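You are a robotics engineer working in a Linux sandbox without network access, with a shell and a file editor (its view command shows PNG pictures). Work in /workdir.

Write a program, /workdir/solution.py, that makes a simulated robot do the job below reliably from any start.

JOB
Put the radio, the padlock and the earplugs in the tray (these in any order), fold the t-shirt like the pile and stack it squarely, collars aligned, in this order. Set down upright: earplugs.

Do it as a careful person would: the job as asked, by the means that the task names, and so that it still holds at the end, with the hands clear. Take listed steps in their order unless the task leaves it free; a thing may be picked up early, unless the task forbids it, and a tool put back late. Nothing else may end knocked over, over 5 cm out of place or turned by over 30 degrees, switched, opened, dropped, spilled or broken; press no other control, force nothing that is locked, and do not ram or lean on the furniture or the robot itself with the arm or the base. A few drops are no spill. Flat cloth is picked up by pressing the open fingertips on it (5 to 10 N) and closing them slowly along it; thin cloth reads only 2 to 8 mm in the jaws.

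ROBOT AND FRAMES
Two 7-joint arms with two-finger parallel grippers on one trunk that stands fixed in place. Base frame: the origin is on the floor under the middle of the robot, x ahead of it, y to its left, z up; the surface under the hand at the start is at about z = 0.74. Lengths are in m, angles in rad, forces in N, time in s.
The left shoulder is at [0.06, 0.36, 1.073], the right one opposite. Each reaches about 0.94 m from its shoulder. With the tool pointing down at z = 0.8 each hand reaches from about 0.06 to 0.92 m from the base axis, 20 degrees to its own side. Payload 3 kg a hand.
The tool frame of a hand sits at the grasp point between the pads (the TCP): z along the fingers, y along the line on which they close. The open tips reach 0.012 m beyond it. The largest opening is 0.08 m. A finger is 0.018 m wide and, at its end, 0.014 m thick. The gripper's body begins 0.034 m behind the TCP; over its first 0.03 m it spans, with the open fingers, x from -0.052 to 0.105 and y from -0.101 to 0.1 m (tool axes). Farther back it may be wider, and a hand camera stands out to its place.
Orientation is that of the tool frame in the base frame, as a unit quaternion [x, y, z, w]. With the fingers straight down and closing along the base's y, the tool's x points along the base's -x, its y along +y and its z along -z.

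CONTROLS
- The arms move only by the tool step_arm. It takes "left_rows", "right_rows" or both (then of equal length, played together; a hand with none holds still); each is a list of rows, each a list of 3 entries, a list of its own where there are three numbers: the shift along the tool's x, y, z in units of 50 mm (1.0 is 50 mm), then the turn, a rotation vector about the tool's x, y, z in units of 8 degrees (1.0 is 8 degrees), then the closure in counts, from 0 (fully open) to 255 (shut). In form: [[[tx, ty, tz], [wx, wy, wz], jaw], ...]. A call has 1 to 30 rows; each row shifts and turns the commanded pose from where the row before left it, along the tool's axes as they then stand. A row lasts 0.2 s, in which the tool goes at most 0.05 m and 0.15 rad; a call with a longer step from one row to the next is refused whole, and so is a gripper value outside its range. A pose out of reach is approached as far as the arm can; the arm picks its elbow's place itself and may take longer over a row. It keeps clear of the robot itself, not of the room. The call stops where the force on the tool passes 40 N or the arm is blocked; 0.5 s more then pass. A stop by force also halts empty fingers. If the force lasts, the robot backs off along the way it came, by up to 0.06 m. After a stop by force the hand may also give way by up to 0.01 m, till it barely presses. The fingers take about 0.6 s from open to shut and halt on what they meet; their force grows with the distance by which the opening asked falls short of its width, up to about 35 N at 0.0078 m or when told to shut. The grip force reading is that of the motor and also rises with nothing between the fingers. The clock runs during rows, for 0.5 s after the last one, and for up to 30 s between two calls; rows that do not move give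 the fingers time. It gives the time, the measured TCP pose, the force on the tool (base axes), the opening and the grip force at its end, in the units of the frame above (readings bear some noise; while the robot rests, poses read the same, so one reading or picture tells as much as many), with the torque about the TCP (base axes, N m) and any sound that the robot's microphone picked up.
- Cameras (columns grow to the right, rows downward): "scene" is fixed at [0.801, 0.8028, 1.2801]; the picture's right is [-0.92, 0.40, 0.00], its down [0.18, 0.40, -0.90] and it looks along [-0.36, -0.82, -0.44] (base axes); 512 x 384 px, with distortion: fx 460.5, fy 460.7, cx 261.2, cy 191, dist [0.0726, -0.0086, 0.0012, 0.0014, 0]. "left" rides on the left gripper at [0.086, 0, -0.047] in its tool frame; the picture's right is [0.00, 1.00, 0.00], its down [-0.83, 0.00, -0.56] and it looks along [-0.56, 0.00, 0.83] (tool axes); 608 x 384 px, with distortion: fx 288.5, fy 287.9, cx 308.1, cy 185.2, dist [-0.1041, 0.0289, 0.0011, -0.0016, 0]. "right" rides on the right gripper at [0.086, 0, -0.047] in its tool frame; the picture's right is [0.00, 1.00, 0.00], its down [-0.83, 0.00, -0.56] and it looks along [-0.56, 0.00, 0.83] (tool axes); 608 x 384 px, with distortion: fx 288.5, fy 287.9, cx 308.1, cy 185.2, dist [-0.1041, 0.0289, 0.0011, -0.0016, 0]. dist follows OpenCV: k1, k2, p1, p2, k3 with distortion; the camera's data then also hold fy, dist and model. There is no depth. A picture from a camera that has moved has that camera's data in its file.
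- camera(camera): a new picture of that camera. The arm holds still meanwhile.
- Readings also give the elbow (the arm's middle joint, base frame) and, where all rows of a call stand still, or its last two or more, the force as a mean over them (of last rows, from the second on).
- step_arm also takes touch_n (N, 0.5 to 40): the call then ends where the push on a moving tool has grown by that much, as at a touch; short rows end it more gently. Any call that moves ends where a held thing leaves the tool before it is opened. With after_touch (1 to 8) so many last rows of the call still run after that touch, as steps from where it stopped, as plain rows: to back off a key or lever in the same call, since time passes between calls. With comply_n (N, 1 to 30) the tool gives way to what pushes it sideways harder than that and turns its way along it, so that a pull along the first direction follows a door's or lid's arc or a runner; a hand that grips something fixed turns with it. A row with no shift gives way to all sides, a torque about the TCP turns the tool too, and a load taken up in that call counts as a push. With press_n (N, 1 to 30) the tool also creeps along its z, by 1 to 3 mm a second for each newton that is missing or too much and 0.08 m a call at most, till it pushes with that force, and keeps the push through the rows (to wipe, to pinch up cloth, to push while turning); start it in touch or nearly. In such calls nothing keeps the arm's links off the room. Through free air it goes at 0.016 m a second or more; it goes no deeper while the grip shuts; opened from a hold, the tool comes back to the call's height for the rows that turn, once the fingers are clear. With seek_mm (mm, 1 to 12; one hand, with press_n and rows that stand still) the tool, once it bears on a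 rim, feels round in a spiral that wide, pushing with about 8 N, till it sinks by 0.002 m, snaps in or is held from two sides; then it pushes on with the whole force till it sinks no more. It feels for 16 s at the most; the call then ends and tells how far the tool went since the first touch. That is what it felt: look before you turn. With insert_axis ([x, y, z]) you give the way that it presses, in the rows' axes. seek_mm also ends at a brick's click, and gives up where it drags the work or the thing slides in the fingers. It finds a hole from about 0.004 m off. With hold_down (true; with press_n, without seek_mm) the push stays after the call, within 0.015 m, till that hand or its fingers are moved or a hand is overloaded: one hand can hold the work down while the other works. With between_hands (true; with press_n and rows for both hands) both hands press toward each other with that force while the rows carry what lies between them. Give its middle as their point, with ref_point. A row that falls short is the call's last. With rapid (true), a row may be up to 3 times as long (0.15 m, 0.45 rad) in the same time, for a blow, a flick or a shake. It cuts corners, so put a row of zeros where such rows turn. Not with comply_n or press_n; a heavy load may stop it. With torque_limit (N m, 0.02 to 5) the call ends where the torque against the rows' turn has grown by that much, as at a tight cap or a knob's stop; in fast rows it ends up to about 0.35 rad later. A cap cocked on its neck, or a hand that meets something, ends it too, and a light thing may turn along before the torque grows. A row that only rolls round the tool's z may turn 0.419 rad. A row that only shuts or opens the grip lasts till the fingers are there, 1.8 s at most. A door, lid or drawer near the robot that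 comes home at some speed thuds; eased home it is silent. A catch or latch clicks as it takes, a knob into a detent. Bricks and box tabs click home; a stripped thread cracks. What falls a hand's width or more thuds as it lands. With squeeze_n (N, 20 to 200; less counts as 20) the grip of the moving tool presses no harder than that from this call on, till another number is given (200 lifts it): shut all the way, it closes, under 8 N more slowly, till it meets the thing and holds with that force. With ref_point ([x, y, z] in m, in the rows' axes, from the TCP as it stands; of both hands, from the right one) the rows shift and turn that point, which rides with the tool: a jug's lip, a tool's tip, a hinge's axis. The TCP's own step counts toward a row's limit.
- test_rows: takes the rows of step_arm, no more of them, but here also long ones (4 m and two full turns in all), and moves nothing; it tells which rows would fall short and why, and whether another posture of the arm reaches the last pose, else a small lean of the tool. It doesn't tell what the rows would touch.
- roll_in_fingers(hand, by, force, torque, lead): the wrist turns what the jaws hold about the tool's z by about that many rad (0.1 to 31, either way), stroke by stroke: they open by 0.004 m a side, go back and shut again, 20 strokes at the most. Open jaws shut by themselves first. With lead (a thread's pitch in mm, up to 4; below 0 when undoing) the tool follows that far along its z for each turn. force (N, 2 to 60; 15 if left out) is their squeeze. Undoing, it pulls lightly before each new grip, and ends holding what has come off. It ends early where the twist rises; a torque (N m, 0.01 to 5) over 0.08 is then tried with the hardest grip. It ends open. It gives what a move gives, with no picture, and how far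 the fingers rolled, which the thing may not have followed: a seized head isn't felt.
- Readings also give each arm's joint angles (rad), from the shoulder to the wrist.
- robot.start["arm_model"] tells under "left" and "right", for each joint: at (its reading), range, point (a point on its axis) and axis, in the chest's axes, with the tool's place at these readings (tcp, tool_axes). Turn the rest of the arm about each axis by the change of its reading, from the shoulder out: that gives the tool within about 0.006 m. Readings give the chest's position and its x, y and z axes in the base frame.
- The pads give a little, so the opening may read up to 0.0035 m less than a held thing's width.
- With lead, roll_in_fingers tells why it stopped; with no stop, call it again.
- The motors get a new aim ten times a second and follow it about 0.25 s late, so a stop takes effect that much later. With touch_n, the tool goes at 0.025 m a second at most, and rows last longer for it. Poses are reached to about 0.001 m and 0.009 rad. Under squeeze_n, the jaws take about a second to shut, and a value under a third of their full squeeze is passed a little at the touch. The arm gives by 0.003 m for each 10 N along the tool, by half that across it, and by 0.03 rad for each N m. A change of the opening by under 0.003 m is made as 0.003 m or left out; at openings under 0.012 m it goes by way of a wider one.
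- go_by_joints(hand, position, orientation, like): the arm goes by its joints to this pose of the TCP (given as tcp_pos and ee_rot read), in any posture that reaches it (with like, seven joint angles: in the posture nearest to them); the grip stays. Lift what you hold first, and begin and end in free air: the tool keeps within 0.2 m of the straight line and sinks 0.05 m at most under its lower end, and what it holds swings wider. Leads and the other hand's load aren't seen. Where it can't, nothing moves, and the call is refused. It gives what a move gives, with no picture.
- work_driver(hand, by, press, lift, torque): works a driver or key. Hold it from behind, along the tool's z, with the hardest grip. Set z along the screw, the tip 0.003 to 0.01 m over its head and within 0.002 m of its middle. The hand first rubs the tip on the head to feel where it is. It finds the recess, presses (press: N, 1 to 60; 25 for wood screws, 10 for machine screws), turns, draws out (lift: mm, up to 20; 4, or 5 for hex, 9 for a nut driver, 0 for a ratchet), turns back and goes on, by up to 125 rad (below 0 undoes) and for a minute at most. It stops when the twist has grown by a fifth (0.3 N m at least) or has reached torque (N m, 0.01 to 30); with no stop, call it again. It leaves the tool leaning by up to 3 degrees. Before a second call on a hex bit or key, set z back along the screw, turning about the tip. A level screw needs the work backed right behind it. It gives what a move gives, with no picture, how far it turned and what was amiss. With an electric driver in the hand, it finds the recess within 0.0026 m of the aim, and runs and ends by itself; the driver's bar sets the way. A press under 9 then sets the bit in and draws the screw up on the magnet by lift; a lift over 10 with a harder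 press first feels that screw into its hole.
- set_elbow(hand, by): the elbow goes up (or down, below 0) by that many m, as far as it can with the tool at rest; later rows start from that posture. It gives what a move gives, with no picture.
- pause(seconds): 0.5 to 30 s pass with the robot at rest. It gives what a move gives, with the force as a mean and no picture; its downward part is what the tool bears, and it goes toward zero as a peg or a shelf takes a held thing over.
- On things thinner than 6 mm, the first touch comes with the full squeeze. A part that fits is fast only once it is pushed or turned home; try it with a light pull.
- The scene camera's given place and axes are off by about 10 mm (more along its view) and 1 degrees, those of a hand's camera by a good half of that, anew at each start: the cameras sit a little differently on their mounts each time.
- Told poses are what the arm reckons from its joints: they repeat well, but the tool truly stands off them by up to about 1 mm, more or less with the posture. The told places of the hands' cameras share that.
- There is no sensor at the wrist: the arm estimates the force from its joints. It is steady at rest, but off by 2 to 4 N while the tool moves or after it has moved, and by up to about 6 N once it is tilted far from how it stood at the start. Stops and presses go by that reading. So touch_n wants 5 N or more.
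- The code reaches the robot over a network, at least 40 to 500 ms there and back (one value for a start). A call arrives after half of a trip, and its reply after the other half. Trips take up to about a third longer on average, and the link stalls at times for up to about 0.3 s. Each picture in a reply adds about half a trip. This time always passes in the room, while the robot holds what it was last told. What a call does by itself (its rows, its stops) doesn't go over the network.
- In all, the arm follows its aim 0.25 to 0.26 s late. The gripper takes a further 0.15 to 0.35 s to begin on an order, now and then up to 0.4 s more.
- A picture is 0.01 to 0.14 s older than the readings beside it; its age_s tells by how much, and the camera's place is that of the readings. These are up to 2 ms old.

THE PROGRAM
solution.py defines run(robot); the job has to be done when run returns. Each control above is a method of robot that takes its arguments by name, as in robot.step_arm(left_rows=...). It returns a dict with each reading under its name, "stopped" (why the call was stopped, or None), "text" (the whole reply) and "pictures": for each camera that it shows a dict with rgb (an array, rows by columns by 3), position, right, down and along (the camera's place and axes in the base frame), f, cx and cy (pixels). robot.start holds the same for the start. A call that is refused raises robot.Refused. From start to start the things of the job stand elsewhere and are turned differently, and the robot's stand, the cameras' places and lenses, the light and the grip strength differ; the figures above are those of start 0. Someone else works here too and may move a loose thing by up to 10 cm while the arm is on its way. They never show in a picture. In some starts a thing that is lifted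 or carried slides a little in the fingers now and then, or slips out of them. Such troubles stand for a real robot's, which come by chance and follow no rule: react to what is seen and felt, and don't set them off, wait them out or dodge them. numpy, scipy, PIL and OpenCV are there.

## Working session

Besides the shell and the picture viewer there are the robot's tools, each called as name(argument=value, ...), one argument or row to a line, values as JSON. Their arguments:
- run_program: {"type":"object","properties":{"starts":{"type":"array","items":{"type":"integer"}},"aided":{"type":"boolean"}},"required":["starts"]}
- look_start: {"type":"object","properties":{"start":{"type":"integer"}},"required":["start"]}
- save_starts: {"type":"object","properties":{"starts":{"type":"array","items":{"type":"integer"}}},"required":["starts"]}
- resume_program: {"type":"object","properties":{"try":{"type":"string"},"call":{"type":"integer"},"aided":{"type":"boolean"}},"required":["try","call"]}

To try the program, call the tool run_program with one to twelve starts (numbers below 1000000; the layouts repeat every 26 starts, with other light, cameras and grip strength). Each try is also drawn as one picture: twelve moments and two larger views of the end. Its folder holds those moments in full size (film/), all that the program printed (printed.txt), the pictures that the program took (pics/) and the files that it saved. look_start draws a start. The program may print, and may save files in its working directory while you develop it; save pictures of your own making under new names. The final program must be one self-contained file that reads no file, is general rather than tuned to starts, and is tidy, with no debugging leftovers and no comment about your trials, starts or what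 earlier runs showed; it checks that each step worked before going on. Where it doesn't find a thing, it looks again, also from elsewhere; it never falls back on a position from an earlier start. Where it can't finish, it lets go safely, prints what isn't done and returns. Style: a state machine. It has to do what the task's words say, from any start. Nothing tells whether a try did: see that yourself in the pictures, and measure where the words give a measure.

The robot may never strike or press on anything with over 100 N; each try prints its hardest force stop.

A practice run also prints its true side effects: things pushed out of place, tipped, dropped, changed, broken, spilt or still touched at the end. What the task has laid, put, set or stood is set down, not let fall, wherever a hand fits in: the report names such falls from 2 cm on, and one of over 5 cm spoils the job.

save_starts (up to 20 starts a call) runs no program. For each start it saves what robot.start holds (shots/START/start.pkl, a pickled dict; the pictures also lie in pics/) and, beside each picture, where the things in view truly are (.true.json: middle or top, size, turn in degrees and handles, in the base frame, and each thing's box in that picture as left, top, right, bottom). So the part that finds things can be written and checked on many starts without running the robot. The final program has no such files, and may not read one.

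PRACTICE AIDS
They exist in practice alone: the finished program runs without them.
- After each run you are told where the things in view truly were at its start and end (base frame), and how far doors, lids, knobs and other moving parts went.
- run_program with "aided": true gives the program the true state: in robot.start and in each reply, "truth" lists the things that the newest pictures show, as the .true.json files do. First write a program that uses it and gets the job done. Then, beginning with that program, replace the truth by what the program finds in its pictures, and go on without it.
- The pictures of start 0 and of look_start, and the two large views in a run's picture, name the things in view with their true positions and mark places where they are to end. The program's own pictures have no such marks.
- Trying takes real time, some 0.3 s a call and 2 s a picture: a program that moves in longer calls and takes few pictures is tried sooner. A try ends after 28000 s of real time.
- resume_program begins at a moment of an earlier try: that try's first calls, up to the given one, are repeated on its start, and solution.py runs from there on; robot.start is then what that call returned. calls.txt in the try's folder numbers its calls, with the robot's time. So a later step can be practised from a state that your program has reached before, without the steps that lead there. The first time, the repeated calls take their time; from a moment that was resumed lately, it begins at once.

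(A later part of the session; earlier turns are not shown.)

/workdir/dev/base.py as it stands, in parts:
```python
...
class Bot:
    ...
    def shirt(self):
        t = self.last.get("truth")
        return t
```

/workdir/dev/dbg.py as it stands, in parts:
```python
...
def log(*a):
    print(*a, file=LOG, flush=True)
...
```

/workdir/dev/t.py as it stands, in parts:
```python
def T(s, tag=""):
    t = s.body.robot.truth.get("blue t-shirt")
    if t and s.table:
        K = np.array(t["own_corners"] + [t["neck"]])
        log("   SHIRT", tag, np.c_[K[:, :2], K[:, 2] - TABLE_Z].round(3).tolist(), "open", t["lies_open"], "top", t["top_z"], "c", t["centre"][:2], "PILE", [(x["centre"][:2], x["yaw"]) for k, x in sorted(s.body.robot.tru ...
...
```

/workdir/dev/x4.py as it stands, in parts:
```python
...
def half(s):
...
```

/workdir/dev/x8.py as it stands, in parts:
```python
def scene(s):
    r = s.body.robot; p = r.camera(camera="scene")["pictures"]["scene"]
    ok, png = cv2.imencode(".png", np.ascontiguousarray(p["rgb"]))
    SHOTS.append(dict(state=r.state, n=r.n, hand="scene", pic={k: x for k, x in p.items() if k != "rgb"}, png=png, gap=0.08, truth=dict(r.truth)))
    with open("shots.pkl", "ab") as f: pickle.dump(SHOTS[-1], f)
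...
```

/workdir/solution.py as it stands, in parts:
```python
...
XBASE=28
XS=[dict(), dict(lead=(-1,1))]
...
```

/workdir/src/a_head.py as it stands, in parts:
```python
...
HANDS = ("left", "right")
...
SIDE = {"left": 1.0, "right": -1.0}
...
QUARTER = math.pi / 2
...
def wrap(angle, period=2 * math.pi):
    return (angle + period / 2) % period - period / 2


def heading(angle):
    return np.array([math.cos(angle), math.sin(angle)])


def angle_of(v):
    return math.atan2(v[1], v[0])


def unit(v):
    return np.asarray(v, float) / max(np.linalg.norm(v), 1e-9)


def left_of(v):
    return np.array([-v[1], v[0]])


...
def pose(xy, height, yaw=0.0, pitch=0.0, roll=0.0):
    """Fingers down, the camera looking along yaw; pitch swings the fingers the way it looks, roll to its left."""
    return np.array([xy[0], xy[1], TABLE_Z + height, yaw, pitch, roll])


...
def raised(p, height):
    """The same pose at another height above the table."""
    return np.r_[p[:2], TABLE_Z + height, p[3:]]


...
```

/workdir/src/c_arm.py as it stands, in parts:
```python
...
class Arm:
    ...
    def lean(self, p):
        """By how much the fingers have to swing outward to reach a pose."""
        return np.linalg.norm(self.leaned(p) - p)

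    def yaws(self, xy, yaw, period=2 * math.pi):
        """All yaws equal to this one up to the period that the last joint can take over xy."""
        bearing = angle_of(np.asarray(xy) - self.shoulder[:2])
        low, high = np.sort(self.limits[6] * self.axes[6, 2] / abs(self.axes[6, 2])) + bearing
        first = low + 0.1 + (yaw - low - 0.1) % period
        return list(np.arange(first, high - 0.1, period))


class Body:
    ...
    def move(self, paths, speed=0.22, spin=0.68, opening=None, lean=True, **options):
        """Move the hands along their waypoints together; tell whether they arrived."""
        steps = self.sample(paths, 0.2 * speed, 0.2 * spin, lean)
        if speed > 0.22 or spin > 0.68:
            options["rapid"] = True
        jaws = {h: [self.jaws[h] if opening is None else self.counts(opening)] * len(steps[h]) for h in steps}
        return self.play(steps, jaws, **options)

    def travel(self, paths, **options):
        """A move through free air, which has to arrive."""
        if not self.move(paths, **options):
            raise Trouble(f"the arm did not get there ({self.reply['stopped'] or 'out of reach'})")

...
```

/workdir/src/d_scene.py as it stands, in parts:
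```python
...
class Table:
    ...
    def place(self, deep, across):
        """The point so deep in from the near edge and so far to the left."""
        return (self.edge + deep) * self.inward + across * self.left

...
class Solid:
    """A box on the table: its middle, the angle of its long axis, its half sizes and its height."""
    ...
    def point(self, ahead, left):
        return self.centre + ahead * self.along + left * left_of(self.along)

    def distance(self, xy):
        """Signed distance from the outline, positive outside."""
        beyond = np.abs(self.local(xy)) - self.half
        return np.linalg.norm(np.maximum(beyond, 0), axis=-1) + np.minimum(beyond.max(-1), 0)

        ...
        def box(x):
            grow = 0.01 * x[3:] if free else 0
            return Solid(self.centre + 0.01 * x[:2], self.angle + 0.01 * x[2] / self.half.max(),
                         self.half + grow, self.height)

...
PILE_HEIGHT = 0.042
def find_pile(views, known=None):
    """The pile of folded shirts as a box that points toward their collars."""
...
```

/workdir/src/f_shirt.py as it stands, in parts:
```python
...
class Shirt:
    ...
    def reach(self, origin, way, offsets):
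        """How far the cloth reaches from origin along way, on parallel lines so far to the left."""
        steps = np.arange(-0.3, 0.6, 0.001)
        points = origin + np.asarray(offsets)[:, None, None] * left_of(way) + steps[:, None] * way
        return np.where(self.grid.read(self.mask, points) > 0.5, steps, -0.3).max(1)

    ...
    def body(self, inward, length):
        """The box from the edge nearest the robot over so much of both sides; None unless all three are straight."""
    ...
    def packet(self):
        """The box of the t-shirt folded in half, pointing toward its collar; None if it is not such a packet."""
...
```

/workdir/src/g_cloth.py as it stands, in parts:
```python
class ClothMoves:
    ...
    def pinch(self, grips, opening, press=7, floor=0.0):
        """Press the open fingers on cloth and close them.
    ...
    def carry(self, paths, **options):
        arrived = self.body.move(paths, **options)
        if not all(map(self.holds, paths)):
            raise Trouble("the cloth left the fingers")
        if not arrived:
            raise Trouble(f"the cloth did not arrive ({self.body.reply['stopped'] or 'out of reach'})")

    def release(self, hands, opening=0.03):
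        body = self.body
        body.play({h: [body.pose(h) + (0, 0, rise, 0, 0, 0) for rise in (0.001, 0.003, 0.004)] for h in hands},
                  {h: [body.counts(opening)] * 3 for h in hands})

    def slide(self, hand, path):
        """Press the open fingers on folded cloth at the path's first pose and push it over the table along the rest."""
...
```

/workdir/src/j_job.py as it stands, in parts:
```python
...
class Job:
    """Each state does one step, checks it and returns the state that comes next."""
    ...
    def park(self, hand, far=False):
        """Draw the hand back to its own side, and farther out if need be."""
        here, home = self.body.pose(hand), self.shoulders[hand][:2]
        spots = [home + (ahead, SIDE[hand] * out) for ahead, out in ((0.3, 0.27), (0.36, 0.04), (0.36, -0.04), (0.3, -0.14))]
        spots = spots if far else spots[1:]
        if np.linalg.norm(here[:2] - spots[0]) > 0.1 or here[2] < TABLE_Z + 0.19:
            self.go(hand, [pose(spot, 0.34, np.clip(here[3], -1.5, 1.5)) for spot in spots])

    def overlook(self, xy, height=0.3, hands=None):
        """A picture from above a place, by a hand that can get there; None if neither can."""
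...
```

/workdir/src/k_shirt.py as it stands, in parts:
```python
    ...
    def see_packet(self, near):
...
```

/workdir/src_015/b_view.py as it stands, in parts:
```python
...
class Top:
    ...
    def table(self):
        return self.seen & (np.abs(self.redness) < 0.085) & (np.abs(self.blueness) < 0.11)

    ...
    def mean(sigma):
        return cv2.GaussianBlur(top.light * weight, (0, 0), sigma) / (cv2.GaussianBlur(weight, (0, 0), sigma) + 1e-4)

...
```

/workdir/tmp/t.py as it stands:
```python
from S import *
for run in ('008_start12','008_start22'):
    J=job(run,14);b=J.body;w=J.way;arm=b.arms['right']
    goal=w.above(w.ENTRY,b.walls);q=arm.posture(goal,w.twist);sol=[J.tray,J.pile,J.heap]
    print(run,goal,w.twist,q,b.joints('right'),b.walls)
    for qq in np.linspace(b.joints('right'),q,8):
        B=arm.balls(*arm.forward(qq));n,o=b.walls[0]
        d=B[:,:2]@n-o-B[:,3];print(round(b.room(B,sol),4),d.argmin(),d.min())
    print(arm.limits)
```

```bash
cd /workdir; cat dev/dbg.py dev/t.py dev/watch.py dev/x8.py dev/x9.py build.sh; ls tmp; cat tmp/X.py tmp/xx.sh tmp/sh.sh tmp/lg.sh
```

```text
# ======================================================= development only
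import pickle, os, traceback
LOG = open("log.txt", "w")
T0 = time.time()
SHOTS = []
np.set_printoptions(precision=3, suppress=True, linewidth=200)
def log(*a):
    print(*a, file=LOG, flush=True)
class Spy:
    def __init__(s, r, n=0):
        s.r = r; s.start = r.start; s.Refused = r.Refused; s.n = n; s.truth = {}; s.state = ""
    def __getattr__(s, name):
        f = getattr(s.r, name)
        def call(**k):
            s.n += 1
            res = f(**k)
            for t in res.get("truth") or []: s.truth[t["name"] + (" low" if t["name"].startswith("folded") and t["centre"][2] < 0.76 else "")] = t
            if name != "camera":
                rows = [v for kk, v in k.items() if kk.endswith("_rows")]
                opts = {kk: v for kk, v in k.items() if not kk.endswith("_rows") and kk not in ("position", "like", "orientation")}
                log(f"  #{s.n} [{res['clock']:.1f}|{time.time()-T0:.0f}] {name[:4]} n={len(rows[0]) if rows else ''} {opts or ''}", *[
                    f"{h[0]}:{np.round(res[h+'_tcp_pos'],3)} g{res[h+'_finger_gap']*1000:.1f} F{np.round(res[h+'_contact_force'],0)}" for h in HANDS if h + "_rows" in k or not rows],
                    (res["stopped"] or "")[:70])
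            return res
        return call
_view = Body.view
def view_(s, picture, hand):
    v = _view(s, picture, hand)
    ok, png = cv2.imencode(".png", v.rgb)
    pic = {k: x for k, x in picture.items() if k != "rgb"}
    SHOTS.append(dict(state=s.robot.state, n=s.robot.n, hand=hand, pic=pic, png=png, gap=s.gap(hand), clear=np.packbits(v.clear), mount=s.mounts[hand], truth=dict(s.robot.truth)))
    with open("shots.pkl", "ab") as f: pickle.dump(SHOTS[-1], f)
    log(f"  #{s.robot.n} look {hand} shot {len(SHOTS)-1}")
    return v
Body.view = view_
def plain(o):
    if isinstance(o, Counter): return o
    if isinstance(o, dict): return {k: plain(v) for k, v in o.items() if k not in ("robot", "pictures")}
    if isinstance(o, (list, tuple)): return type(o)(plain(v) for v in o)
    if type(o).__name__ == "Kind": return {"__kind__": o.name}
    if type(o).__name__ == "View": return None
    if hasattr(o, "__dict__") and type(o).__name__ in globals(): return {"__class__": type(o).__name__, **plain(o.__dict__)}
    return o
def unplain(o):
    if isinstance(o, Counter): return o
    if isinstance(o, dict):
        if "__kind__" in o: return [k for k in ITEMS if k.name == o["__kind__"]][0]
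        d = {k: unplain(v) for k, v in o.items() if k != "__class__"}
        if "__class__" in o:
            x = object.__new__(globals()[o["__class__"]]); x.__dict__.update(d); return x
        return d
    if isinstance(o, (list, tuple)): return type(o)(unplain(v) for v in o)
    return o
_step = Job.step
def step_(s, state):
    spy = s.body.robot
    spy.state = state
    log(f"STATE {state} after #{spy.n} cpu {time.process_time():.1f}")
    import zlib
    with open(f"state_{spy.n}.pkl", "wb") as f: f.write(zlib.compress(pickle.dumps((state, plain(s))), 1))
    if state in STOP_AT: return "finish"
    return _step(s, state)
Job.step = step_
_rec = Job.recover
def rec_(s, state, trouble):
    log("TROUBLE", state, trouble, "line", traceback.extract_tb(trouble.__traceback__)[1].lineno)
    return _rec(s, state, trouble)
Job.recover = rec_
STOP_AT = ()
RESUME = None
def run(robot):
    if RESUME and "arm_model" not in robot.start or RESUME and robot.start["clock"] > 0:
        import zlib
        path, n, first = RESUME[:3]
        state, data = pickle.loads(zlib.decompress(open(f"/workdir/runs/{path}/state_{n}.pkl", "rb").read()))
        job = unplain(data); job.cloth = ClothMoves(job.body); job.body.robot = Spy(robot, RESUME[3] if len(RESUME) > 3 else n)
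        if len(RESUME) > 3:
            job.body.reply = robot.start; job.body.jaws = {h: 255 if job.body.gap(h) < 0.01 else job.body.counts(job.body.gap(h)) for h in HANDS}
        job.run(first or state)
    else:
        Job(Spy(robot)).run()

def T(s, tag=""):
    t = s.body.robot.truth.get("blue t-shirt")
    if t and s.table:
        K = np.array(t["own_corners"] + [t["neck"]])
        log("   SHIRT", tag, np.c_[K[:, :2], K[:, 2] - TABLE_Z].round(3).tolist(), "open", t["lies_open"], "top", t["top_z"], "c", t["centre"][:2], "PILE", [(x["centre"][:2], x["yaw"]) for k, x in sorted(s.body.robot.truth.items()) if k.startswith("folded")])
_step2 = Job.step
def step2_(s, state):
    nxt = _step2(s, state)
    B = lambda b: b and (b.centre.round(3), (2 * b.half).round(3), round(b.angle, 3))
    if state in ("read_shirt", "line_up", "check_stack"):
        T(s, "-> " + nxt)
        log("   area", s.shirt and round(s.shirt.area, 4), "sheet", B(s.sheet), "packet", B(s.packet), "drag", s.drag and (s.drag.end, round(s.drag.swing, 2)), "pile", B(s.pile))
    if state == "check_stack": log("TRUTH", s.body.robot.truth.get("blue t-shirt"))
    if state == "read_shirt" and nxt == "take_tip" and s.visits["take_second"] >= MAXTIP: return "finish"
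    if nxt == "shake_out" and s.visits["shake_out"] >= MAXSHAKE: return "finish"
    if nxt == "line_up" and s.visits["line_up"] >= 5: return "finish"
    if nxt == "square_up" and s.visits["square_up"] >= MAXFIX: return "finish"
    if nxt == "read_shirt" and s.visits["read_shirt"] >= 15: return "finish"
    return nxt
Job.step = step2_
MAXTIP, MAXSHAKE, MAXFIX = 1, 2, 2
ENDS = (1, -1)

_stack = Job.stack
def stack_(s):
    b = s.body
    spot = s.pile.centre - 0.2 * s.table.left - 0.05 * s.table.inward
    for y, p in ((1.2, 0.25), (1.0, 0.4)):
        if s.go("right", [aimed(spot, 0.36, s.table.yaw + y, p) for _ in (0,)]): break
    carry = s.cloth.carry
    def legs(paths, **k):
        P = paths["left"]
        for part in (P[:2], P[2:3], P[3:4], P[4:5], P[5:]):
            carry({"left": part}, **k); b.look("right"); T(s, "leg")
    s.cloth.carry = legs
    try: return _stack(s)
    finally: del s.cloth.carry
Job.stack = stack_

def scene(s):
    r = s.body.robot; p = r.camera(camera="scene")["pictures"]["scene"]
    ok, png = cv2.imencode(".png", np.ascontiguousarray(p["rgb"]))
    SHOTS.append(dict(state=r.state, n=r.n, hand="scene", pic={k: x for k, x in p.items() if k != "rgb"}, png=png, gap=0.08, truth=dict(r.truth)))
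    with open("shots.pkl", "ab") as f: pickle.dump(SHOTS[-1], f)
def halt(s, state, trouble):
    log("TROUBLE", state, trouble); s.let_go = lambda: None; return "finish"
Job.recover = halt
def xfold(s):
    P = dict(XP, **XS[max(int(d[:3]) for d in os.listdir("/workdir/runs")) - XBASE]); log(P, os.getcwd())
    b = s.body; sheet = s.sheet
    strip = s.shirt.midline(sheet); grips = {}
    for hand in HANDS:
        side = SIDE[hand]; out = heading(sheet.angle + side * P["dir"])
        if P["lat"] is None:
            grip = s.shirt.corner(heading(sheet.angle + side * 0.75)) - P["deep"] * out
        else:
            ahead = s.shirt.reach(sheet.centre, sheet.along, [side * P["lat"]])[0]
            grip = sheet.point(ahead, side * P["lat"]) - P["deep"] * out
        g = pose(grip, 0.017, angle_of(out) - side * QUARTER, P["pitch"], -side * P["roll"])
        log("grip", hand, g, strip.local(grip), b.arms[hand].lean(g + np.r_[0.013 * out, 0, 0, 0, 0]))
        grips[hand] = g, out
    s.cloth.pinch(grips, P["open"])
    paths = {}
    for hand, (grip, _) in grips.items():
        ahead, aside = strip.local(grip[:2]); land = SIDE[hand] * P["land"] if P["land"] else aside
        arc = s.cloth.arc(strip.point(ahead, aside), strip.point(-ahead - P["over"], land), grip[3], grip[4], P["h"], P["lift"], 9)
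        for p, t in zip(arc, P["tilt"]): p[4:] += t * heading(strip.angle - grip[3])
        paths[hand] = arc
    for i, j in P["legs"]:
        s.cloth.carry({h: p[i:j] for h, p in paths.items()}, speed=P["speed"], spin=1.2); scene(s)
    s.cloth.release(HANDS)
    b.robot.state = "fold_half"
    s.sheet = None; s.shirt = s.overview(); scene(s); T(s, "folded")
    s.packet = s.shirt.packet()
    return XNEXT
Job.xfold = xfold
XNEXT = "finish"
XP = dict(roll=0.0, dir=0.6, lat=None, deep=0.032, open=0.028, pitch=0.2, land=0.085, over=0.0, h=0.035, lift=0.75, tilt=[0] * 8, speed=0.17, legs=[(0, 3), (3, 5), (5, 8)])
def xdip(s):
    b = s.body; p = s.packet or box_around(s.shirt.grid, s.shirt.mask, 0.03)
    s.park("right")
    far = s.table.deep(s.shirt.outline).max(); near = s.table.deep(s.shirt.outline).min()
    a = s.table.place(far - 0.06, s.table.across(p.centre)); yaw = s.table.yaw
    b.travel({"left": [pose(a, 0.14, yaw), pose(a, 0.07, yaw)]}, speed=0.35, spin=1.6, opening=0.08)
    b.move({"left": [pose(a, 0.024, yaw)]}, speed=0.15)
    for d in (-near - 0.05, -near - 0.085, 0.02):
        here = b.pose("left")
        steps = [here] * 2 + b.sample({"left": [pose(a + d * s.table.inward, here[2] - TABLE_Z, yaw)]}, 0.025, 0.14)["left"]
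        b.play({"left": steps}, {"left": [0] * len(steps)}, press_n=4); scene(s)
    b.robot.state = "fold_half"
    s.shirt = s.overview(); scene(s); T(s, "dipped")
    return "finish"
Job.xdip = xdip
def xback(s):
    sheet = s.sheet; a = sheet.point(-0.09, 0); shift = np.array([-0.088, 0.03]); yaw = sheet.angle
    s.park("left")
    s.cloth.slide("right", [pose(a, 0, yaw), pose(a + shift, 0, yaw)])
    s.sheet = Solid(sheet.centre + shift, sheet.angle, sheet.half, 0.0)
    s.body.robot.state = "fold_half"
    s.shirt = s.overview(); s.sheet = s.spread_sheet(); T(s, "back"); log(s.sheet.centre, s.sheet.angle, s.sheet.half)
    return "xfold"
Job.xback = xback
def xin(s):
    a = s.table.place(s.table.deep(s.shirt.outline).max() - 0.08, s.table.across(s.shirt.centre)); yaw = s.table.yaw
    s.park("right")
    s.cloth.slide("left", [pose(a, 0, yaw), pose(a + 0.1 * s.table.inward, 0, yaw)])
    s.body.robot.state = "fold_half"
    s.shirt = s.overview(); scene(s); T(s, "in")
    return "finish"
Job.xin = xin
def params():
    P = dict(XP, **XS[max(int(d[:3]) for d in os.listdir("/workdir/runs")) - XBASE]); log(P); return P
def xhang(s):
    """Lift the packet wholly by its fold and lay it on the pile, collar first."""
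    P = params(); b = s.body
    s.see_packet(s.packet.centre); packet, pile = s.packet, s.pile
    lead = packet.half * P["lead"]
    out = unit(packet.point(*lead) - packet.centre)
    rim = s.shirt.corner(out) if P["lead"][1] else packet.centre + s.shirt.reach(packet.centre, out, [-0.01, 0, 0.01]).mean() * out
    grip = rim - P["deep"] * out
    free = np.linalg.norm(lead) * 2 - P["deep"] + 0.015
    twist = wrap(pile.angle - packet.angle + 1.0) - 1.0
    way = heading(angle_of(out) + twist)
    goal = pile.point(*packet.local(grip)) + P["over"] * way
    yaws = [y for y in b.arms["left"].yaws(grip, angle_of(out) + QUARTER, math.pi)]
    options = [(y, t) for y in yaws for t in (twist, twist - 2 * math.pi) if np.isclose(b.arms["left"].yaws(goal, y + t), y + t).any()]
    yaw, twist = min(options, key=lambda o: abs(o[0] + o[1] / 2 + 0.8)); log("yaw", yaw, twist, "goal", goal, free)
    s.cloth.pinch({"left": (pose(grip, 0.017, yaw), out)}, P["open"], press=8)
    s.cloth.carry({"left": [pose(grip - free * (1 - math.cos(t)) * 0.8 * out, 0.017 + (free + 0.05) * math.sin(t), yaw) for t in (0.4, 0.8, 1.2, 1.57)]}, speed=0.2)
    first = goal - (free + P["slack"]) * way; top = PILE_HEIGHT + 0.01
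    s.cloth.carry({"left": [pose(first, top + free + 0.025, yaw + twist)]}, speed=0.2, spin=1.2); scene(s); T(s, "hang")
    def tilted(xy, h, t):
        p = pose(xy, h, yaw + twist); p[4:] -= t * heading(angle_of(way) - p[3]); return p
    s.cloth.carry({"left": [tilted(first + 0.02 * way, top + free - 0.015, 0), tilted(first + (P["slack"] + 0.3 * free) * way, top + 0.76 * free, 0.1)]}, speed=0.12); scene(s)
    s.cloth.carry({"left": [tilted(goal - 0.35 * free * way, top + 0.47 * free, 0.25), tilted(goal - 0.1 * free * way, top + 0.2 * free, P["tilt"]), tilted(goal, top + 0.022, P["tilt"])]}, speed=0.12); scene(s)
    s.cloth.release(["left"], 0.04)
    here = b.pose("left"); b.travel({"left": [here + np.r_[0.02 * way, 0.05, 0, 0, 0], raised(here, 0.2)]}, speed=0.12)
    b.robot.state = "check_stack"
    s.overlook(pile.centre, 0.38, ["left"]); scene(s); T(s, "end"); log(b.robot.truth.get("blue t-shirt"))
    return "finish"
Job.xhang = xhang
XP = dict(lead=(-1, 0), deep=0.033, open=0.04, over=0.025, slack=0.03, tilt=0.4)
#!/bin/bash
# build.sh [extra python appended after the dev hooks] ; build.sh final
cd /workdir
if [ "$1" = final ]; then cat src/*.py > solution.py; else cat src/*.py dev/dbg.py > solution.py; for a in "$@"; do if [ -f "$a" ]; then cat "$a"; else echo "$a"; fi >> solution.py; done; fi
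python3 -m py_compile solution.py && echo built
L.py
M.py
S.py
V.py
X.py
a.png
args
b.png
cal.pkl
cal.py
col.py
ed.py
fake.py
ik.py
k1.py
lg.sh
mont.py
q1.py
r9.py
sh.py
sh.sh
t.py
top.py
truth.pkl
v1.py
v2.py
v3.py
v4.py
v5.py
v6.py
v7.py
xx.sh
from S import *
# X.py run ... : scene crops and the final top view of each experiment
import subprocess,os
Z=float(os.environ.get("Z",1))
rows=[]
for r in sys.argv[1:]:
    S=shots(r); ims=[]
    sc=[x for x in S if x['hand']=='scene']
    for x in sc[:4]:
        p=x['pic']; R=np.array([p[k] for k in('right','down','along')]); q=R@(np.array(eval(os.environ.get("AT","[0.56,-0.05,0.84]")))-p['position']); u,v=int(p['cx']+p['f']*q[0]/q[2]),int(p['cy']+p['f']*q[1]/q[2])
        im=cv2.copyMakeBorder(rgb(x)[...,::-1].copy(),200,200,200,200,0)[v+200-int(85*Z):v+200+int(85*Z),u+200-int(100*Z):u+200+int(100*Z)]
        ims.append(cv2.convertScaleAbs(cv2.resize(im,(400,340),interpolation=cv2.INTER_CUBIC),alpha=1.5))
    while len(ims)<4: ims.append(np.zeros((340,400,3),np.uint8))
    ok=subprocess.run(['python3','tmp/V.py','1','340',r+':-1'],capture_output=True).returncode==0
    ims.append(cv2.imread('tmp/a.png') if ok else np.zeros((340,340,3),np.uint8))
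    cv2.putText(ims[0],r,(3,14),0,0.5,(0,0,255),1)
    rows.append(np.hstack(ims))
cv2.imwrite('tmp/a.png',np.vstack(rows))
#!/bin/bash
export PYTHONPATH=$PYTHONPATH:tmp; date; grep -v " look " runs/$1/log.txt | cut -c1-230 | head -${2:-60}; python3 tmp/V.py 4 480 $1; cp tmp/a.png tmp/b.png; python3 tmp/X.py $1; python3 -c "
import cv2,numpy as np
a=cv2.imread('tmp/a.png');b=cv2.imread('tmp/b.png');cv2.imwrite('tmp/a.png',np.vstack([a,cv2.copyMakeBorder(b,0,0,0,a.shape[1]-b.shape[1],0)]))"
#!/bin/bash
for r in "$@"; do echo "== $r"; grep -E "SHIRT|TROUBLE|  area|stopped in" runs/$r/log.txt | grep -v "touch_n" | sed 's/array//g; s/np.float64//g; s/[()]//g; s/ PILE.*//; s/ pile .*//; s/  */ /g; s/, /,/g; s/0\./\./g' | paste -sd' ' | sed 's/ SHIRT/\n/g; s/TROUBLE/\nTROUBLE/g; s/ #/\n  #/g' | cut -c1-260; done
#!/bin/bash
# lg.sh run from-state : compact log
sed -n "/STATE $2/,\$p" runs/$1/log.txt | grep -v " look " | sed -e 's/ step / /; s/{.rapid.: True}/R/; s/the commanded pose.*//; s/  */ /g; s/\. / /g; s/\.\]/]/g' | cut -c1-${3:-190}
```

```bash
cd /workdir; sed -i 's/for t in (twist, twist - 2 \* math.pi)/for t in (twist, twist + 2 * math.pi)/' dev/x9.py; ls runs | tail -2; ./build.sh dev/t.py dev/x8.py dev/x9.py 'RESUME=("027_start1",157,"xhang",153)' 'XBASE=30' 'XS=[dict(),dict(deep=0.025,open=0.03,tilt=0.0)]'; grep -n "STATE\|#15[0-9]" runs/027_start1/log.txt | cut -c1-150 | head -30
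```

```text
028_start1
029_start1
built
1:STATE read_shirt after #126 cpu 0.8
7:STATE pull_back after #129 cpu 1.5
13:STATE read_shirt after #134 cpu 1.8
19:STATE fold_half after #137 cpu 2.4
31:STATE line_up after #148 cpu 2.8
33:  #150 [263.4|153] go_b n= {'hand': 'left'} l:[0.603 0.215 1.16 ] g80.1 F[-2.  1.  0.] r:[ 0.42 -0.4   1.08] g29.7 F[ 0.  2. -0.] 
34:  #151 look left shot 4
35:  #152 [265.3|156] go_b n= {'hand': 'left'} l:[ 0.545 -0.027  1.1  ] g80.1 F[-1.  1.  0.] r:[ 0.42 -0.4   1.08] g29.7 F[-0.  1. -1.] 
36:  #153 look left shot 5
37:  #154 [267.2|159] step n=5 {'rapid': True} l:[ 0.535 -0.03   0.812] g80.1 F[-1.  2.  1.] 
38:  #155 [268.1|164] step n=2  l:[ 0.537 -0.029  0.763] g80.1 F[-1.  1.  4.] 
39:  #156 [273.5|216] step n=24 {'press_n': 4} l:[ 0.539 -0.03   0.762] g79.8 F[-2.  2.  3.] 
40:  #157 [274.7|227] step n=3  l:[ 0.538 -0.03   0.878] g80.1 F[-0.  1.  0.] 
43:STATE line_up after #157 cpu 3.6
44:  #158 [275.7|229] step n=1  l:[ 0.538 -0.031  0.91 ] g80.1 F[-1.  1. -1.] 
45:  #159 [277.5|231] go_b n= {'hand': 'left'} l:[ 0.553 -0.017  1.1  ] g80.1 F[0. 1. 0.] r:[ 0.42 -0.4   1.08] g29.7 F[ 2.  1. -1.] 
53:STATE line_up after #164 cpu 4.1
59:STATE stack after #167 cpu 4.5
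80:STATE check_stack after #182 cpu 4.9
```

resume_program(
  try="027_start1",
  call=153,
  aided=true,
)

```text
start 1: the program ran to its end; ended at 289 s after 17 calls; force stops 0; side effects: none; picture: runs/030_start1/film.png
truly, at the start (base frame, m): radio middle [0.486, -0.376, 0.755], turned -168.0 degrees; shirt tray top [0.69, -0.45, 0.744], turned -90.0 degrees; padlock middle [0.588, -0.174, 0.75], turned -59.0 degrees; earplugs middle [0.466, 0.152, 0.762], turned -84.0 degrees; blue t-shirt middle [0.709, -0.026, 0.77], its own corners (two of the hem, then the upper outer ends) [[0.642, 0.02, 0.742], [0.688, -0.049, 0.744], [0.668, -0.102, 0.741], [0.687, 0.077, 0.741]], the middle of its top edge [0.793, -0.083, 0.749], 17% lying open; tray middle [0.69, -0.45, 0.76], turned -90.0 degrees; folded blue t-shirt middle [0.652, 0.3, 0.771], turned -98.0 degrees; folded blue t-shirt middle [0.661, 0.295, 0.75], turned -101.0 degrees
truly, at the end (base frame, m): radio middle [0.726, -0.457, 0.759], turned 180.0 degrees; shirt tray top [0.69, -0.45, 0.744], turned -90.0 degrees; padlock middle [0.645, -0.485, 0.754], turned -90.0 degrees; earplugs middle [0.645, -0.434, 0.766], turned -39.0 degrees; blue t-shirt middle [0.664, 0.292, 0.798], its own corners (two of the hem, then the upper outer ends) [[0.798, 0.341, 0.758], [0.702, 0.266, 0.786], [0.743, 0.178, 0.764], [0.76, 0.411, 0.748]], the middle of its top edge [0.736, 0.257, 0.83], 27% lying open; folded blue t-shirt middle [0.644, 0.3, 0.771], turned -94.0 degrees; folded blue t-shirt middle [0.661, 0.297, 0.75], turned -100.0 degrees; tray middle [0.69, -0.45, 0.76], turned -90.0 degrees
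truly, parts that move: brown mailer right inner wall turns from 90 (shut) to 0 (open) degrees: -0 at the start, -0 to -0 on the way, -0 at the end
Not done: the t-shirt not folded and stacked
```

```bash
cd /workdir; export PYTHONPATH=$PYTHONPATH:tmp; AT="[0.66,0.3,0.9]" Z=1.9 tmp/xx.sh 030_start1
```

```text
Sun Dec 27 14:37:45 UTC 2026
STATE xhang after #153 cpu 0.4
{'lead': (-1, 0), 'deep': 0.033, 'open': 0.04, 'over': 0.025, 'slack': 0.03, 'tilt': 0.4}
  #154 [266.3|2] step n=1  l:[ 0.52 -0.03  1.1 ] g80.1 F[-2.  1. -1.] 
yaw -1.3503623137404572 2.8089032178480275 goal [0.532 0.309] 0.21726855086142188
  #156 [268.4|5] step n=6 {'rapid': True} l:[ 0.638 -0.008  0.8  ] g40.0 F[-0.  1.  0.] 
  #157 [269.4|9] step n=2  l:[ 0.639 -0.008  0.763] g40.0 F[-1.  1.  0.] 
  #158 [272.2|33] step n=11 {'press_n': 8} l:[ 0.622 -0.012  0.757] g3.9 F[1. 3. 7.] 
  #159 [274.9|60] step n=11  l:[ 0.448 -0.049  1.02 ] g3.9 F[-0.  1. -0.] 
  #160 [278.0|85] step n=12 {'rapid': True} l:[0.778 0.281 1.034] g3.9 F[-1.  0. -0.] 
   SHIRT hang [[0.806, 0.319, 0.002], [0.727, 0.262, 0.047], [0.753, 0.17, 0.053], [0.778, 0.387, 0.027], [0.852, 0.233, 0.091]] open 0.13 top 1.038 c [0.772, 0.274] PILE [([0.644, 0.3], -94.0), ([0.661, 0.297], -100.0)]
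  #162 [279.9|104] step n=6  l:[0.682 0.291 0.956] g3.9 F[-0.  1. -0.] 
  #164 [282.8|131] step n=11  l:[0.533 0.31  0.814] g3.9 F[-1.  2.  1.] 
  #166 [284.5|143] step n=3  l:[0.533 0.31  0.817] g39.8 F[-2.  1.  0.] 
  #167 [286.5|147] step n=7  l:[0.533 0.309 0.94 ] g39.8 F[-1.  0. -0.] 
  #168 [288.8|149] go_b n= {'hand': 'left'} l:[0.639 0.274 1.12 ] g39.8 F[-1.  1.  0.] r:[ 0.42 -0.4   1.08] g29.7 F[ 1.  0. -0.] 
   SHIRT end [[0.798, 0.341, 0.018], [0.702, 0.266, 0.046], [0.743, 0.178, 0.024], [0.76, 0.411, 0.008], [0.736, 0.257, 0.09]] open 0.27 top 0.835 c [0.664, 0.292] PILE [([0.644, 0.3], -94.0), ([0.661, 0.297], -100.0)]
{'name': 'blue t-shirt', 'centre': [0.664, 0.292, 0.798], 'corners': [[0.528, 0.32, 0.81], [0.668, 0.172, 0.769], [0.746, 0.182, 0.757], [0.77, 0.423, 0.765]], 'top_z': 0.835, 'own_corners': [[0.798, 0.341, 0.758], [0.702, 0.266, 
```

View /workdir/tmp/a.png

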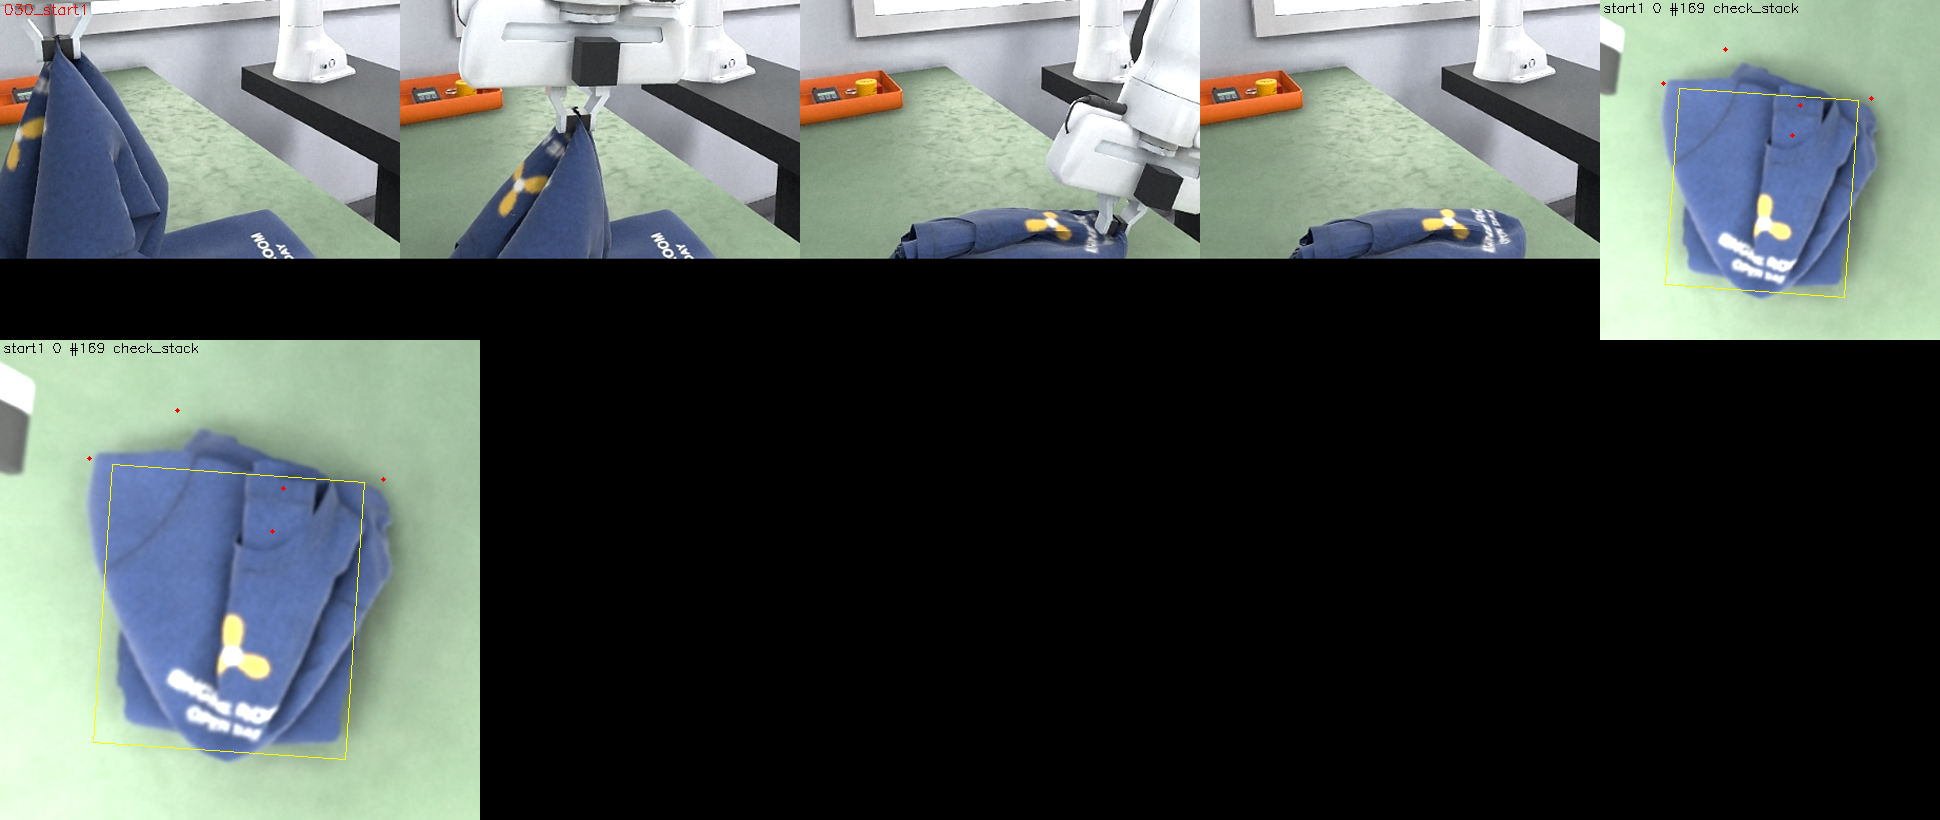

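```bash
cd /workdir; cat > dev/x9.py <<'EOF'
def params():
    P = dict(XP, **XS[max(int(d[:3]) for d in os.listdir("/workdir/runs")) - XBASE]); log(P); return P
def shove(s, box, shift, pitch):
    b = s.body; way = unit(shift)
    def entry(offset):
        line = box.centre + offset * left_of(way) - np.arange(0, 0.25, 0.001)[:, None] * way
        return line[np.argmax(box.distance(line) > 0)]
    left, right = min(((entry(d), entry(-d)) for d in np.arange(0.02, 0.042, 0.002)), key=lambda e: abs(np.linalg.norm(e[0] - e[1]) - 0.08))
    normal = -left_of(unit(left - right)); touch = (left + right) / 2 - 0.012 * normal
    start = touch - 0.035 * way
    yaw = min(b.arms["left"].yaws(touch, angle_of(normal), math.pi if not pitch else 2 * math.pi), key=lambda y: abs(y - b.pose("left")[3]))
    log("shove", start, touch, yaw, b.arms["left"].lean(pose(start, 0.018, yaw, pitch)))
    b.travel({"left": [pose(start, 0.2, yaw, pitch), pose(start, 0.09, yaw, pitch)]}, speed=0.35, spin=1.6, opening=0.08)
    b.move({"left": [pose(start, 0.02, yaw, pitch)]}, speed=0.1)
    b.move({"left": [pose(touch + shift, 0.02, yaw, pitch)]}, speed=0.1)
    end = touch + shift - 0.025 * way
    b.travel({"left": [pose(end, 0.022, yaw, pitch), pose(end, 0.17, yaw, pitch)]})
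def xprep(s):
    b = s.body
    s.see_packet(s.packet.centre); packet = s.packet
    twist = wrap(s.table.yaw - packet.angle + 1.0) - 1.0
    yaw = s.table.yaw - 1.0 - twist / 2
    pivot = s.table.place(0.17, -0.09)
    s.cloth.slide("left", [pose(packet.centre, 0, yaw), pose(pivot, 0, yaw), pose(pivot, 0, yaw + twist)])
    s.packet = Solid(pivot, s.table.yaw, packet.half, packet.height)
    s.home = s.pile
    shift = np.array([-0.06, -0.09])
    shove(s, s.pile, shift, 0.0)
    s.pile = Solid(s.pile.centre + shift, s.pile.angle, s.pile.half, s.pile.height)
    s.pile = find_pile([s.overlook(s.pile.centre, 0.38, ["left"])], s.pile); T(s, "pushed"); log(s.pile.centre, s.pile.angle, s.pile.half)
    s.see_packet(s.packet.centre); log(s.packet.centre, s.packet.angle, s.packet.half)
    return "xtwo"
Job.xprep = xprep
def xtwo(s):
    P = params(); b = s.body; packet, pile = s.packet, s.pile
    grips = {}
    for h in HANDS:
        side = SIDE[h]; out = heading(packet.angle + math.pi - side * P["dir"])
        lat = side * (packet.half[1] - P["inset"])
        back = s.shirt.reach(packet.centre, -packet.along, -lat + np.array([-0.006, 0, 0.006])).mean()
        grips[h] = pose(packet.point(-back, lat) - P["deep"] * out, 0.017, packet.angle - side * (QUARTER + P["dir"]), P["pitch"]), out
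    b.travel({"right": [raised(grips["right"][0] - np.r_[0.1 * s.table.left, 0, 0, 0, 0], 0.25)], "left": [raised(grips["left"][0], 0.25)]}, speed=0.35, spin=1.6)
    s.cloth.pinch(grips, P["open"], press=8)
    local = {h: packet.local(g[:2]) for h, (g, _) in grips.items()}
    free = packet.half[0] - np.mean([l[0] for l in local.values()]) + 0.005
    def over(box, *stations):
        return {h: [pose(box.point(local[h][0] + a, local[h][1] + SIDE[h] * P["spread"]), z, box.angle - SIDE[h] * (QUARTER + P["dir"]), P["pitch"]) for a, z in stations] for h in HANDS}
    top = PILE_HEIGHT
    s.cloth.carry(over(packet, *[(0.7 * free * (1 - math.cos(t)), 0.017 + (free + 0.07) * math.sin(t)) for t in (0.3, 0.7, 1.1, 1.57)]), speed=0.17)
    s.cloth.carry(over(pile, (free + P["slack"], free + 0.087)), speed=0.15); scene(s); T(s, "hang")
    s.cloth.carry(over(pile, (free + P["slack"], top + free - 0.005), (0.7 * free, top + 0.83 * free)), speed=0.12); scene(s)
    s.cloth.carry(over(pile, (0.3 * free, top + 0.55 * free), (0.05 * free, top + 0.27 * free), (-P["over"], top + 0.03)), speed=0.12); scene(s)
    s.cloth.release(HANDS, 0.04)
    b.travel({h: [raised(b.pose(h), 0.2)] for h in HANDS}, speed=0.15)
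    b.robot.state = "check_stack"
    s.park("right")
    s.overlook(pile.centre, 0.38, ["left"]); scene(s); T(s, "end"); log(b.robot.truth.get("blue t-shirt"))
    return XNEXT
Job.xtwo = xtwo
def xhome(s):
    shove(s, s.pile, s.home.centre - s.pile.centre, 0.5)
    s.body.robot.state = "check_stack"
    s.overlook(s.home.centre, 0.38, ["left"]); T(s, "home")
    return "finish"
Job.xhome = xhome
XNEXT = "xhome"
XP = dict(dir=0.0, inset=0.035, deep=0.025, open=0.035, pitch=0.2, spread=0.003, slack=0.02, over=0.01)
EOF
./build.sh dev/t.py dev/x8.py dev/x9.py 'RESUME=("027_start1",157,"xprep",153)' 'XBASE=31' 'XS=[dict()]'
```

```text
built
```

resume_program(
  try="027_start1",
  call=153,
  aided=true,
)

```text
start 1: the program ran to its end; ended at 329 s after 38 calls; force stops 1, the hardest at 40 N; side effects: none; picture: runs/031_start1/film.png
truly, at the start (base frame, m): radio middle [0.486, -0.376, 0.755], turned -168.0 degrees; shirt tray top [0.69, -0.45, 0.744], turned -90.0 degrees; padlock middle [0.588, -0.174, 0.75], turned -59.0 degrees; earplugs middle [0.466, 0.152, 0.762], turned -84.0 degrees; blue t-shirt middle [0.709, -0.026, 0.77], its own corners (two of the hem, then the upper outer ends) [[0.642, 0.02, 0.742], [0.688, -0.049, 0.744], [0.668, -0.102, 0.741], [0.687, 0.077, 0.741]], the middle of its top edge [0.793, -0.083, 0.749], 17% lying open; tray middle [0.69, -0.45, 0.76], turned -90.0 degrees; folded blue t-shirt middle [0.652, 0.3, 0.771], turned -98.0 degrees; folded blue t-shirt middle [0.661, 0.295, 0.75], turned -101.0 degrees
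truly, at the end (base frame, m): radio middle [0.726, -0.457, 0.759], turned 180.0 degrees; shirt tray top [0.69, -0.45, 0.744], turned -90.0 degrees; padlock middle [0.645, -0.485, 0.754], turned -90.0 degrees; earplugs middle [0.645, -0.434, 0.766], turned -39.0 degrees; blue t-shirt middle [0.63, 0.298, 0.792], its own corners (two of the hem, then the upper outer ends) [[0.748, 0.373, 0.774], [0.756, 0.223, 0.778], [0.67, 0.24, 0.789], [0.628, 0.367, 0.786]], the middle of its top edge [0.735, 0.291, 0.787], 32% lying open; folded blue t-shirt middle [0.617, 0.292, 0.771], turned -90.0 degrees; folded blue t-shirt middle [0.636, 0.28, 0.75], turned -95.0 degrees; tray middle [0.69, -0.45, 0.76], turned -90.0 degrees
truly, parts that move: brown mailer right inner wall turns from 90 (shut) to 0 (open) degrees: -0 at the start, -0 to -0 on the way, -0 at the end
Not done: the t-shirt not folded and stacked
```

```bash
cd /workdir; export PYTHONPATH=$PYTHONPATH:tmp; AT="[0.6,0.2,0.88]" Z=1.7 tmp/xx.sh 031_start1 80
```

```text
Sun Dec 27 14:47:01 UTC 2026
STATE xprep after #153 cpu 0.5
  #154 [266.3|2] step n=1  l:[ 0.519 -0.03   1.1  ] g80.1 F[-2.  1. -0.] 
  #156 [268.3|5] step n=5 {'rapid': True} l:[ 0.536 -0.031  0.811] g80.1 F[0. 1. 1.] 
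  #157 [269.3|10] step n=2  l:[ 0.536 -0.031  0.764] g80.1 F[-1.  1.  2.] 
  #158 [275.9|77] step n=30 {'press_n': 4} l:[ 0.559 -0.092  0.762] g79.8 F[-2.  1.  4.] 
  #159 [276.6|84] step n=1 {'press_n': 4} l:[ 0.558 -0.092  0.763] g79.8 F[-1.  1.  2.] 
  #160 [277.9|94] step n=3  l:[ 0.558 -0.092  0.88 ] g80.1 F[-1.  1.  0.] 
shove [0.725 0.431] [0.706 0.402] -1.6841020472622887 0.0
  #161 [280.7|97] step n=10 {'rapid': True} l:[0.725 0.432 0.831] g80.1 F[-1.  1. -1.] 
  #162 [282.1|99] step n=4  l:[0.726 0.431 0.76 ] g80.1 F[-1.  1.  0.] 
  #163 [284.2|102] step n=8  l:[0.646 0.312 0.76 ] g80.1 F[-0.  1.  0.] 
  #164 [285.8|104] step n=5  l:[0.659 0.334 0.91 ] g80.1 F[-1.  2.  0.] 
  #165 [287.8|106] go_b n= {'hand': 'left'} l:[0.585 0.229 1.12 ] g80.1 F[-1.  0. -0.] r:[ 0.42 -0.4   1.08] g29.7 F[ 1.  1. -1.] 
   SHIRT pushed [[0.653, -0.045, 0.005], [0.657, -0.109, 0.014], [0.558, -0.129, 0.011], [0.536, -0.03, 0.005], [0.663, -0.091, 0.006]] open 0.29 top 0.78 c [0.552, -0.094] PILE [([0.588, 0.198], -94.0), ([0.608, 0.195], -101.0)]
[0.592 0.201] -0.13712029740367004 [0.114 0.103]
  #167 [289.9|110] go_b n= {'hand': 'left'} l:[ 0.56  -0.074  1.1  ] g80.1 F[-1.  1.  0.] r:[ 0.42 -0.4   1.08] g29.7 F[ 2. -0. -1.] 
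[ 0.557 -0.096] 0.12814646783066985 [0.115 0.115]
STATE xtwo after #168 cpu 1.3
{'dir': 0.0, 'inset': 0.035, 'deep': 0.025, 'open': 0.035, 'pitch': 0.2, 'spread': 0.003, 'slack': 0.02, 'over': 0.01}
  #169 [291.6|113] step n=3 {'rapid': True} l:[ 0.458 -0.028  0.991] g80.1 F[-1.  0.  0.] r:[ 0.483 -0.286  0.989] g29.7 F[1. 1. 1.] 
  #170 [293.5|115] step n=4 {'rapid': True} l:[ 0.44 -0.03  0.8 ] g34.7 F[-1.  2. -0.] r:[ 0.466 -0.189  0.8  ] g34.7 F[ 1.  1. -1.] 
  #171 [294.5|123] step n=2  l:[ 0.441 -0.032  0.763] g35.0 F[-0.  1.  2.] r:[ 0.466 -0.187  0.763] g34.7 F[1. 0. 3.] 
  #172 [297.3|160] step n=11 {'press_n': 8} l:[ 0.459 -0.03   0.762] g6.7 F[-2.  2.  8.] r:[ 0.484 -0.185  0.762] g7.0 F[-2.  1.  9.] 
  #173 [300.3|189] step n=12  l:[ 0.601 -0.008  1.03 ] g5.3 F[-1.  1. -0.] r:[ 0.628 -0.172  1.029] g4.5 F[-0.  2. -1.] 
  #174 [303.4|212] step n=11  l:[0.738 0.264 1.035] g5.3 F[-1. -1. -0.] r:[0.721 0.1   1.034] g4.5 F[ 2.  2. -1.] 
   SHIRT hang [[0.723, 0.259, 0.046], [0.715, 0.117, 0.042], [0.717, 0.13, 0.142], [0.72, 0.253, 0.18], [0.744, 0.175, 0.072]] open 0.1 top 1.035 c [0.731, 0.183] PILE [([0.588, 0.198], -94.0), ([0.608, 0.195], -101.0)]
  #176 [305.5|232] step n=7  l:[0.658 0.275 0.953] g5.3 F[ 0.  0. -1.] r:[0.64  0.11  0.954] g4.5 F[ 1.  1. -2.] 
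  #178 [308.4|261] step n=11  l:[0.504 0.297 0.812] g5.3 F[-1. -0.  0.] r:[0.486 0.132 0.813] g4.5 F[ 1.  2. -1.] 
  #180 [309.7|274] step n=3  l:[0.504 0.297 0.816] g40.3 F[-1.  1. -0.] r:[0.486 0.132 0.816] g39.5 F[ 2.  1. -2.] 
  #181 [311.2|280] step n=5  l:[0.504 0.298 0.94 ] g40.3 F[0. 1. 0.] r:[0.486 0.131 0.94 ] g39.5 F[ 1.  0. -1.] 
  #182 [313.6|282] go_b n= {'hand': 'right'} l:[0.504 0.298 0.94 ] g40.3 F[-0.  1.  1.] r:[ 0.42 -0.4   1.08] g39.5 F[ 0.  0. -1.] 
  #183 [315.4|284] go_b n= {'hand': 'left'} l:[0.595 0.224 1.12 ] g40.3 F[-1.  1. -0.] r:[ 0.42 -0.4   1.08] g39.5 F[ 1.  1. -1.] 
   SHIRT end [[0.717, 0.265, 0.034], [0.709, 0.114, 0.038], [0.625, 0.14, 0.049], [0.596, 0.27, 0.046], [0.695, 0.183, 0.047]] open 0.32 top 0.815 c [0.591, 0.201] PILE [([0.58, 0.202], -97.0), ([0.604, 0.197], -102.0)]
{'name': 'blue t-shirt', 'centre': [0.591, 0.201, 0.792], 'corners': [[0.474, 0.109, 0.792], [0.705, 0.079, 0.778], [0.725, 0.295, 0.771], [0.497, 0.331, 0.796]], 'top_z': 0.815, 'own_corners': [[0.717, 0.265, 0.774], [0.709, 0.11
STATE xhome after #185 cpu 1.7
shove [0.523 0.061] [0.539 0.092] 1.4390307933870812 0.0
  #186 [320.5|290] step n=13 {'rapid': True} l:[0.523 0.06  0.831] g80.1 F[-1.  2.  0.] 
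  #187 [321.9|292] step n=4  l:[0.522 0.061 0.76 ] g80.1 F[-1.  2.  0.] 
  #188 [324.2|310] step n=8  l:[0.586 0.176 0.764] g80.1 F[-1.  0.  0.] stopped in row 8 (left hand): the force on the tool passed its limit a
  #189 [325.8|321] step n=5  l:[0.577 0.166 0.91 ] g80.1 F[-2.  1.  1.] 
  #190 [329.1|330] go_b n= {'hand': 'left'} l:[0.639 0.274 1.12 ] g80.1 F[-1.  1.  0.] r:[ 0.42 -0.4   1.08] g39.5 F[-1.  0. -1.] 
   SHIRT home [[0.748, 0.373, 0.034], [0.756, 0.223, 0.038], [0.67, 0.24, 0.049], [0.628, 0.367, 0.046], [0.735, 0.291, 0.047]] open 0.32 top 0.814 c [0.63, 0.298] PILE [([0.617, 0.292], -90.0), ([0.636, 0.28], -95.0)]
```

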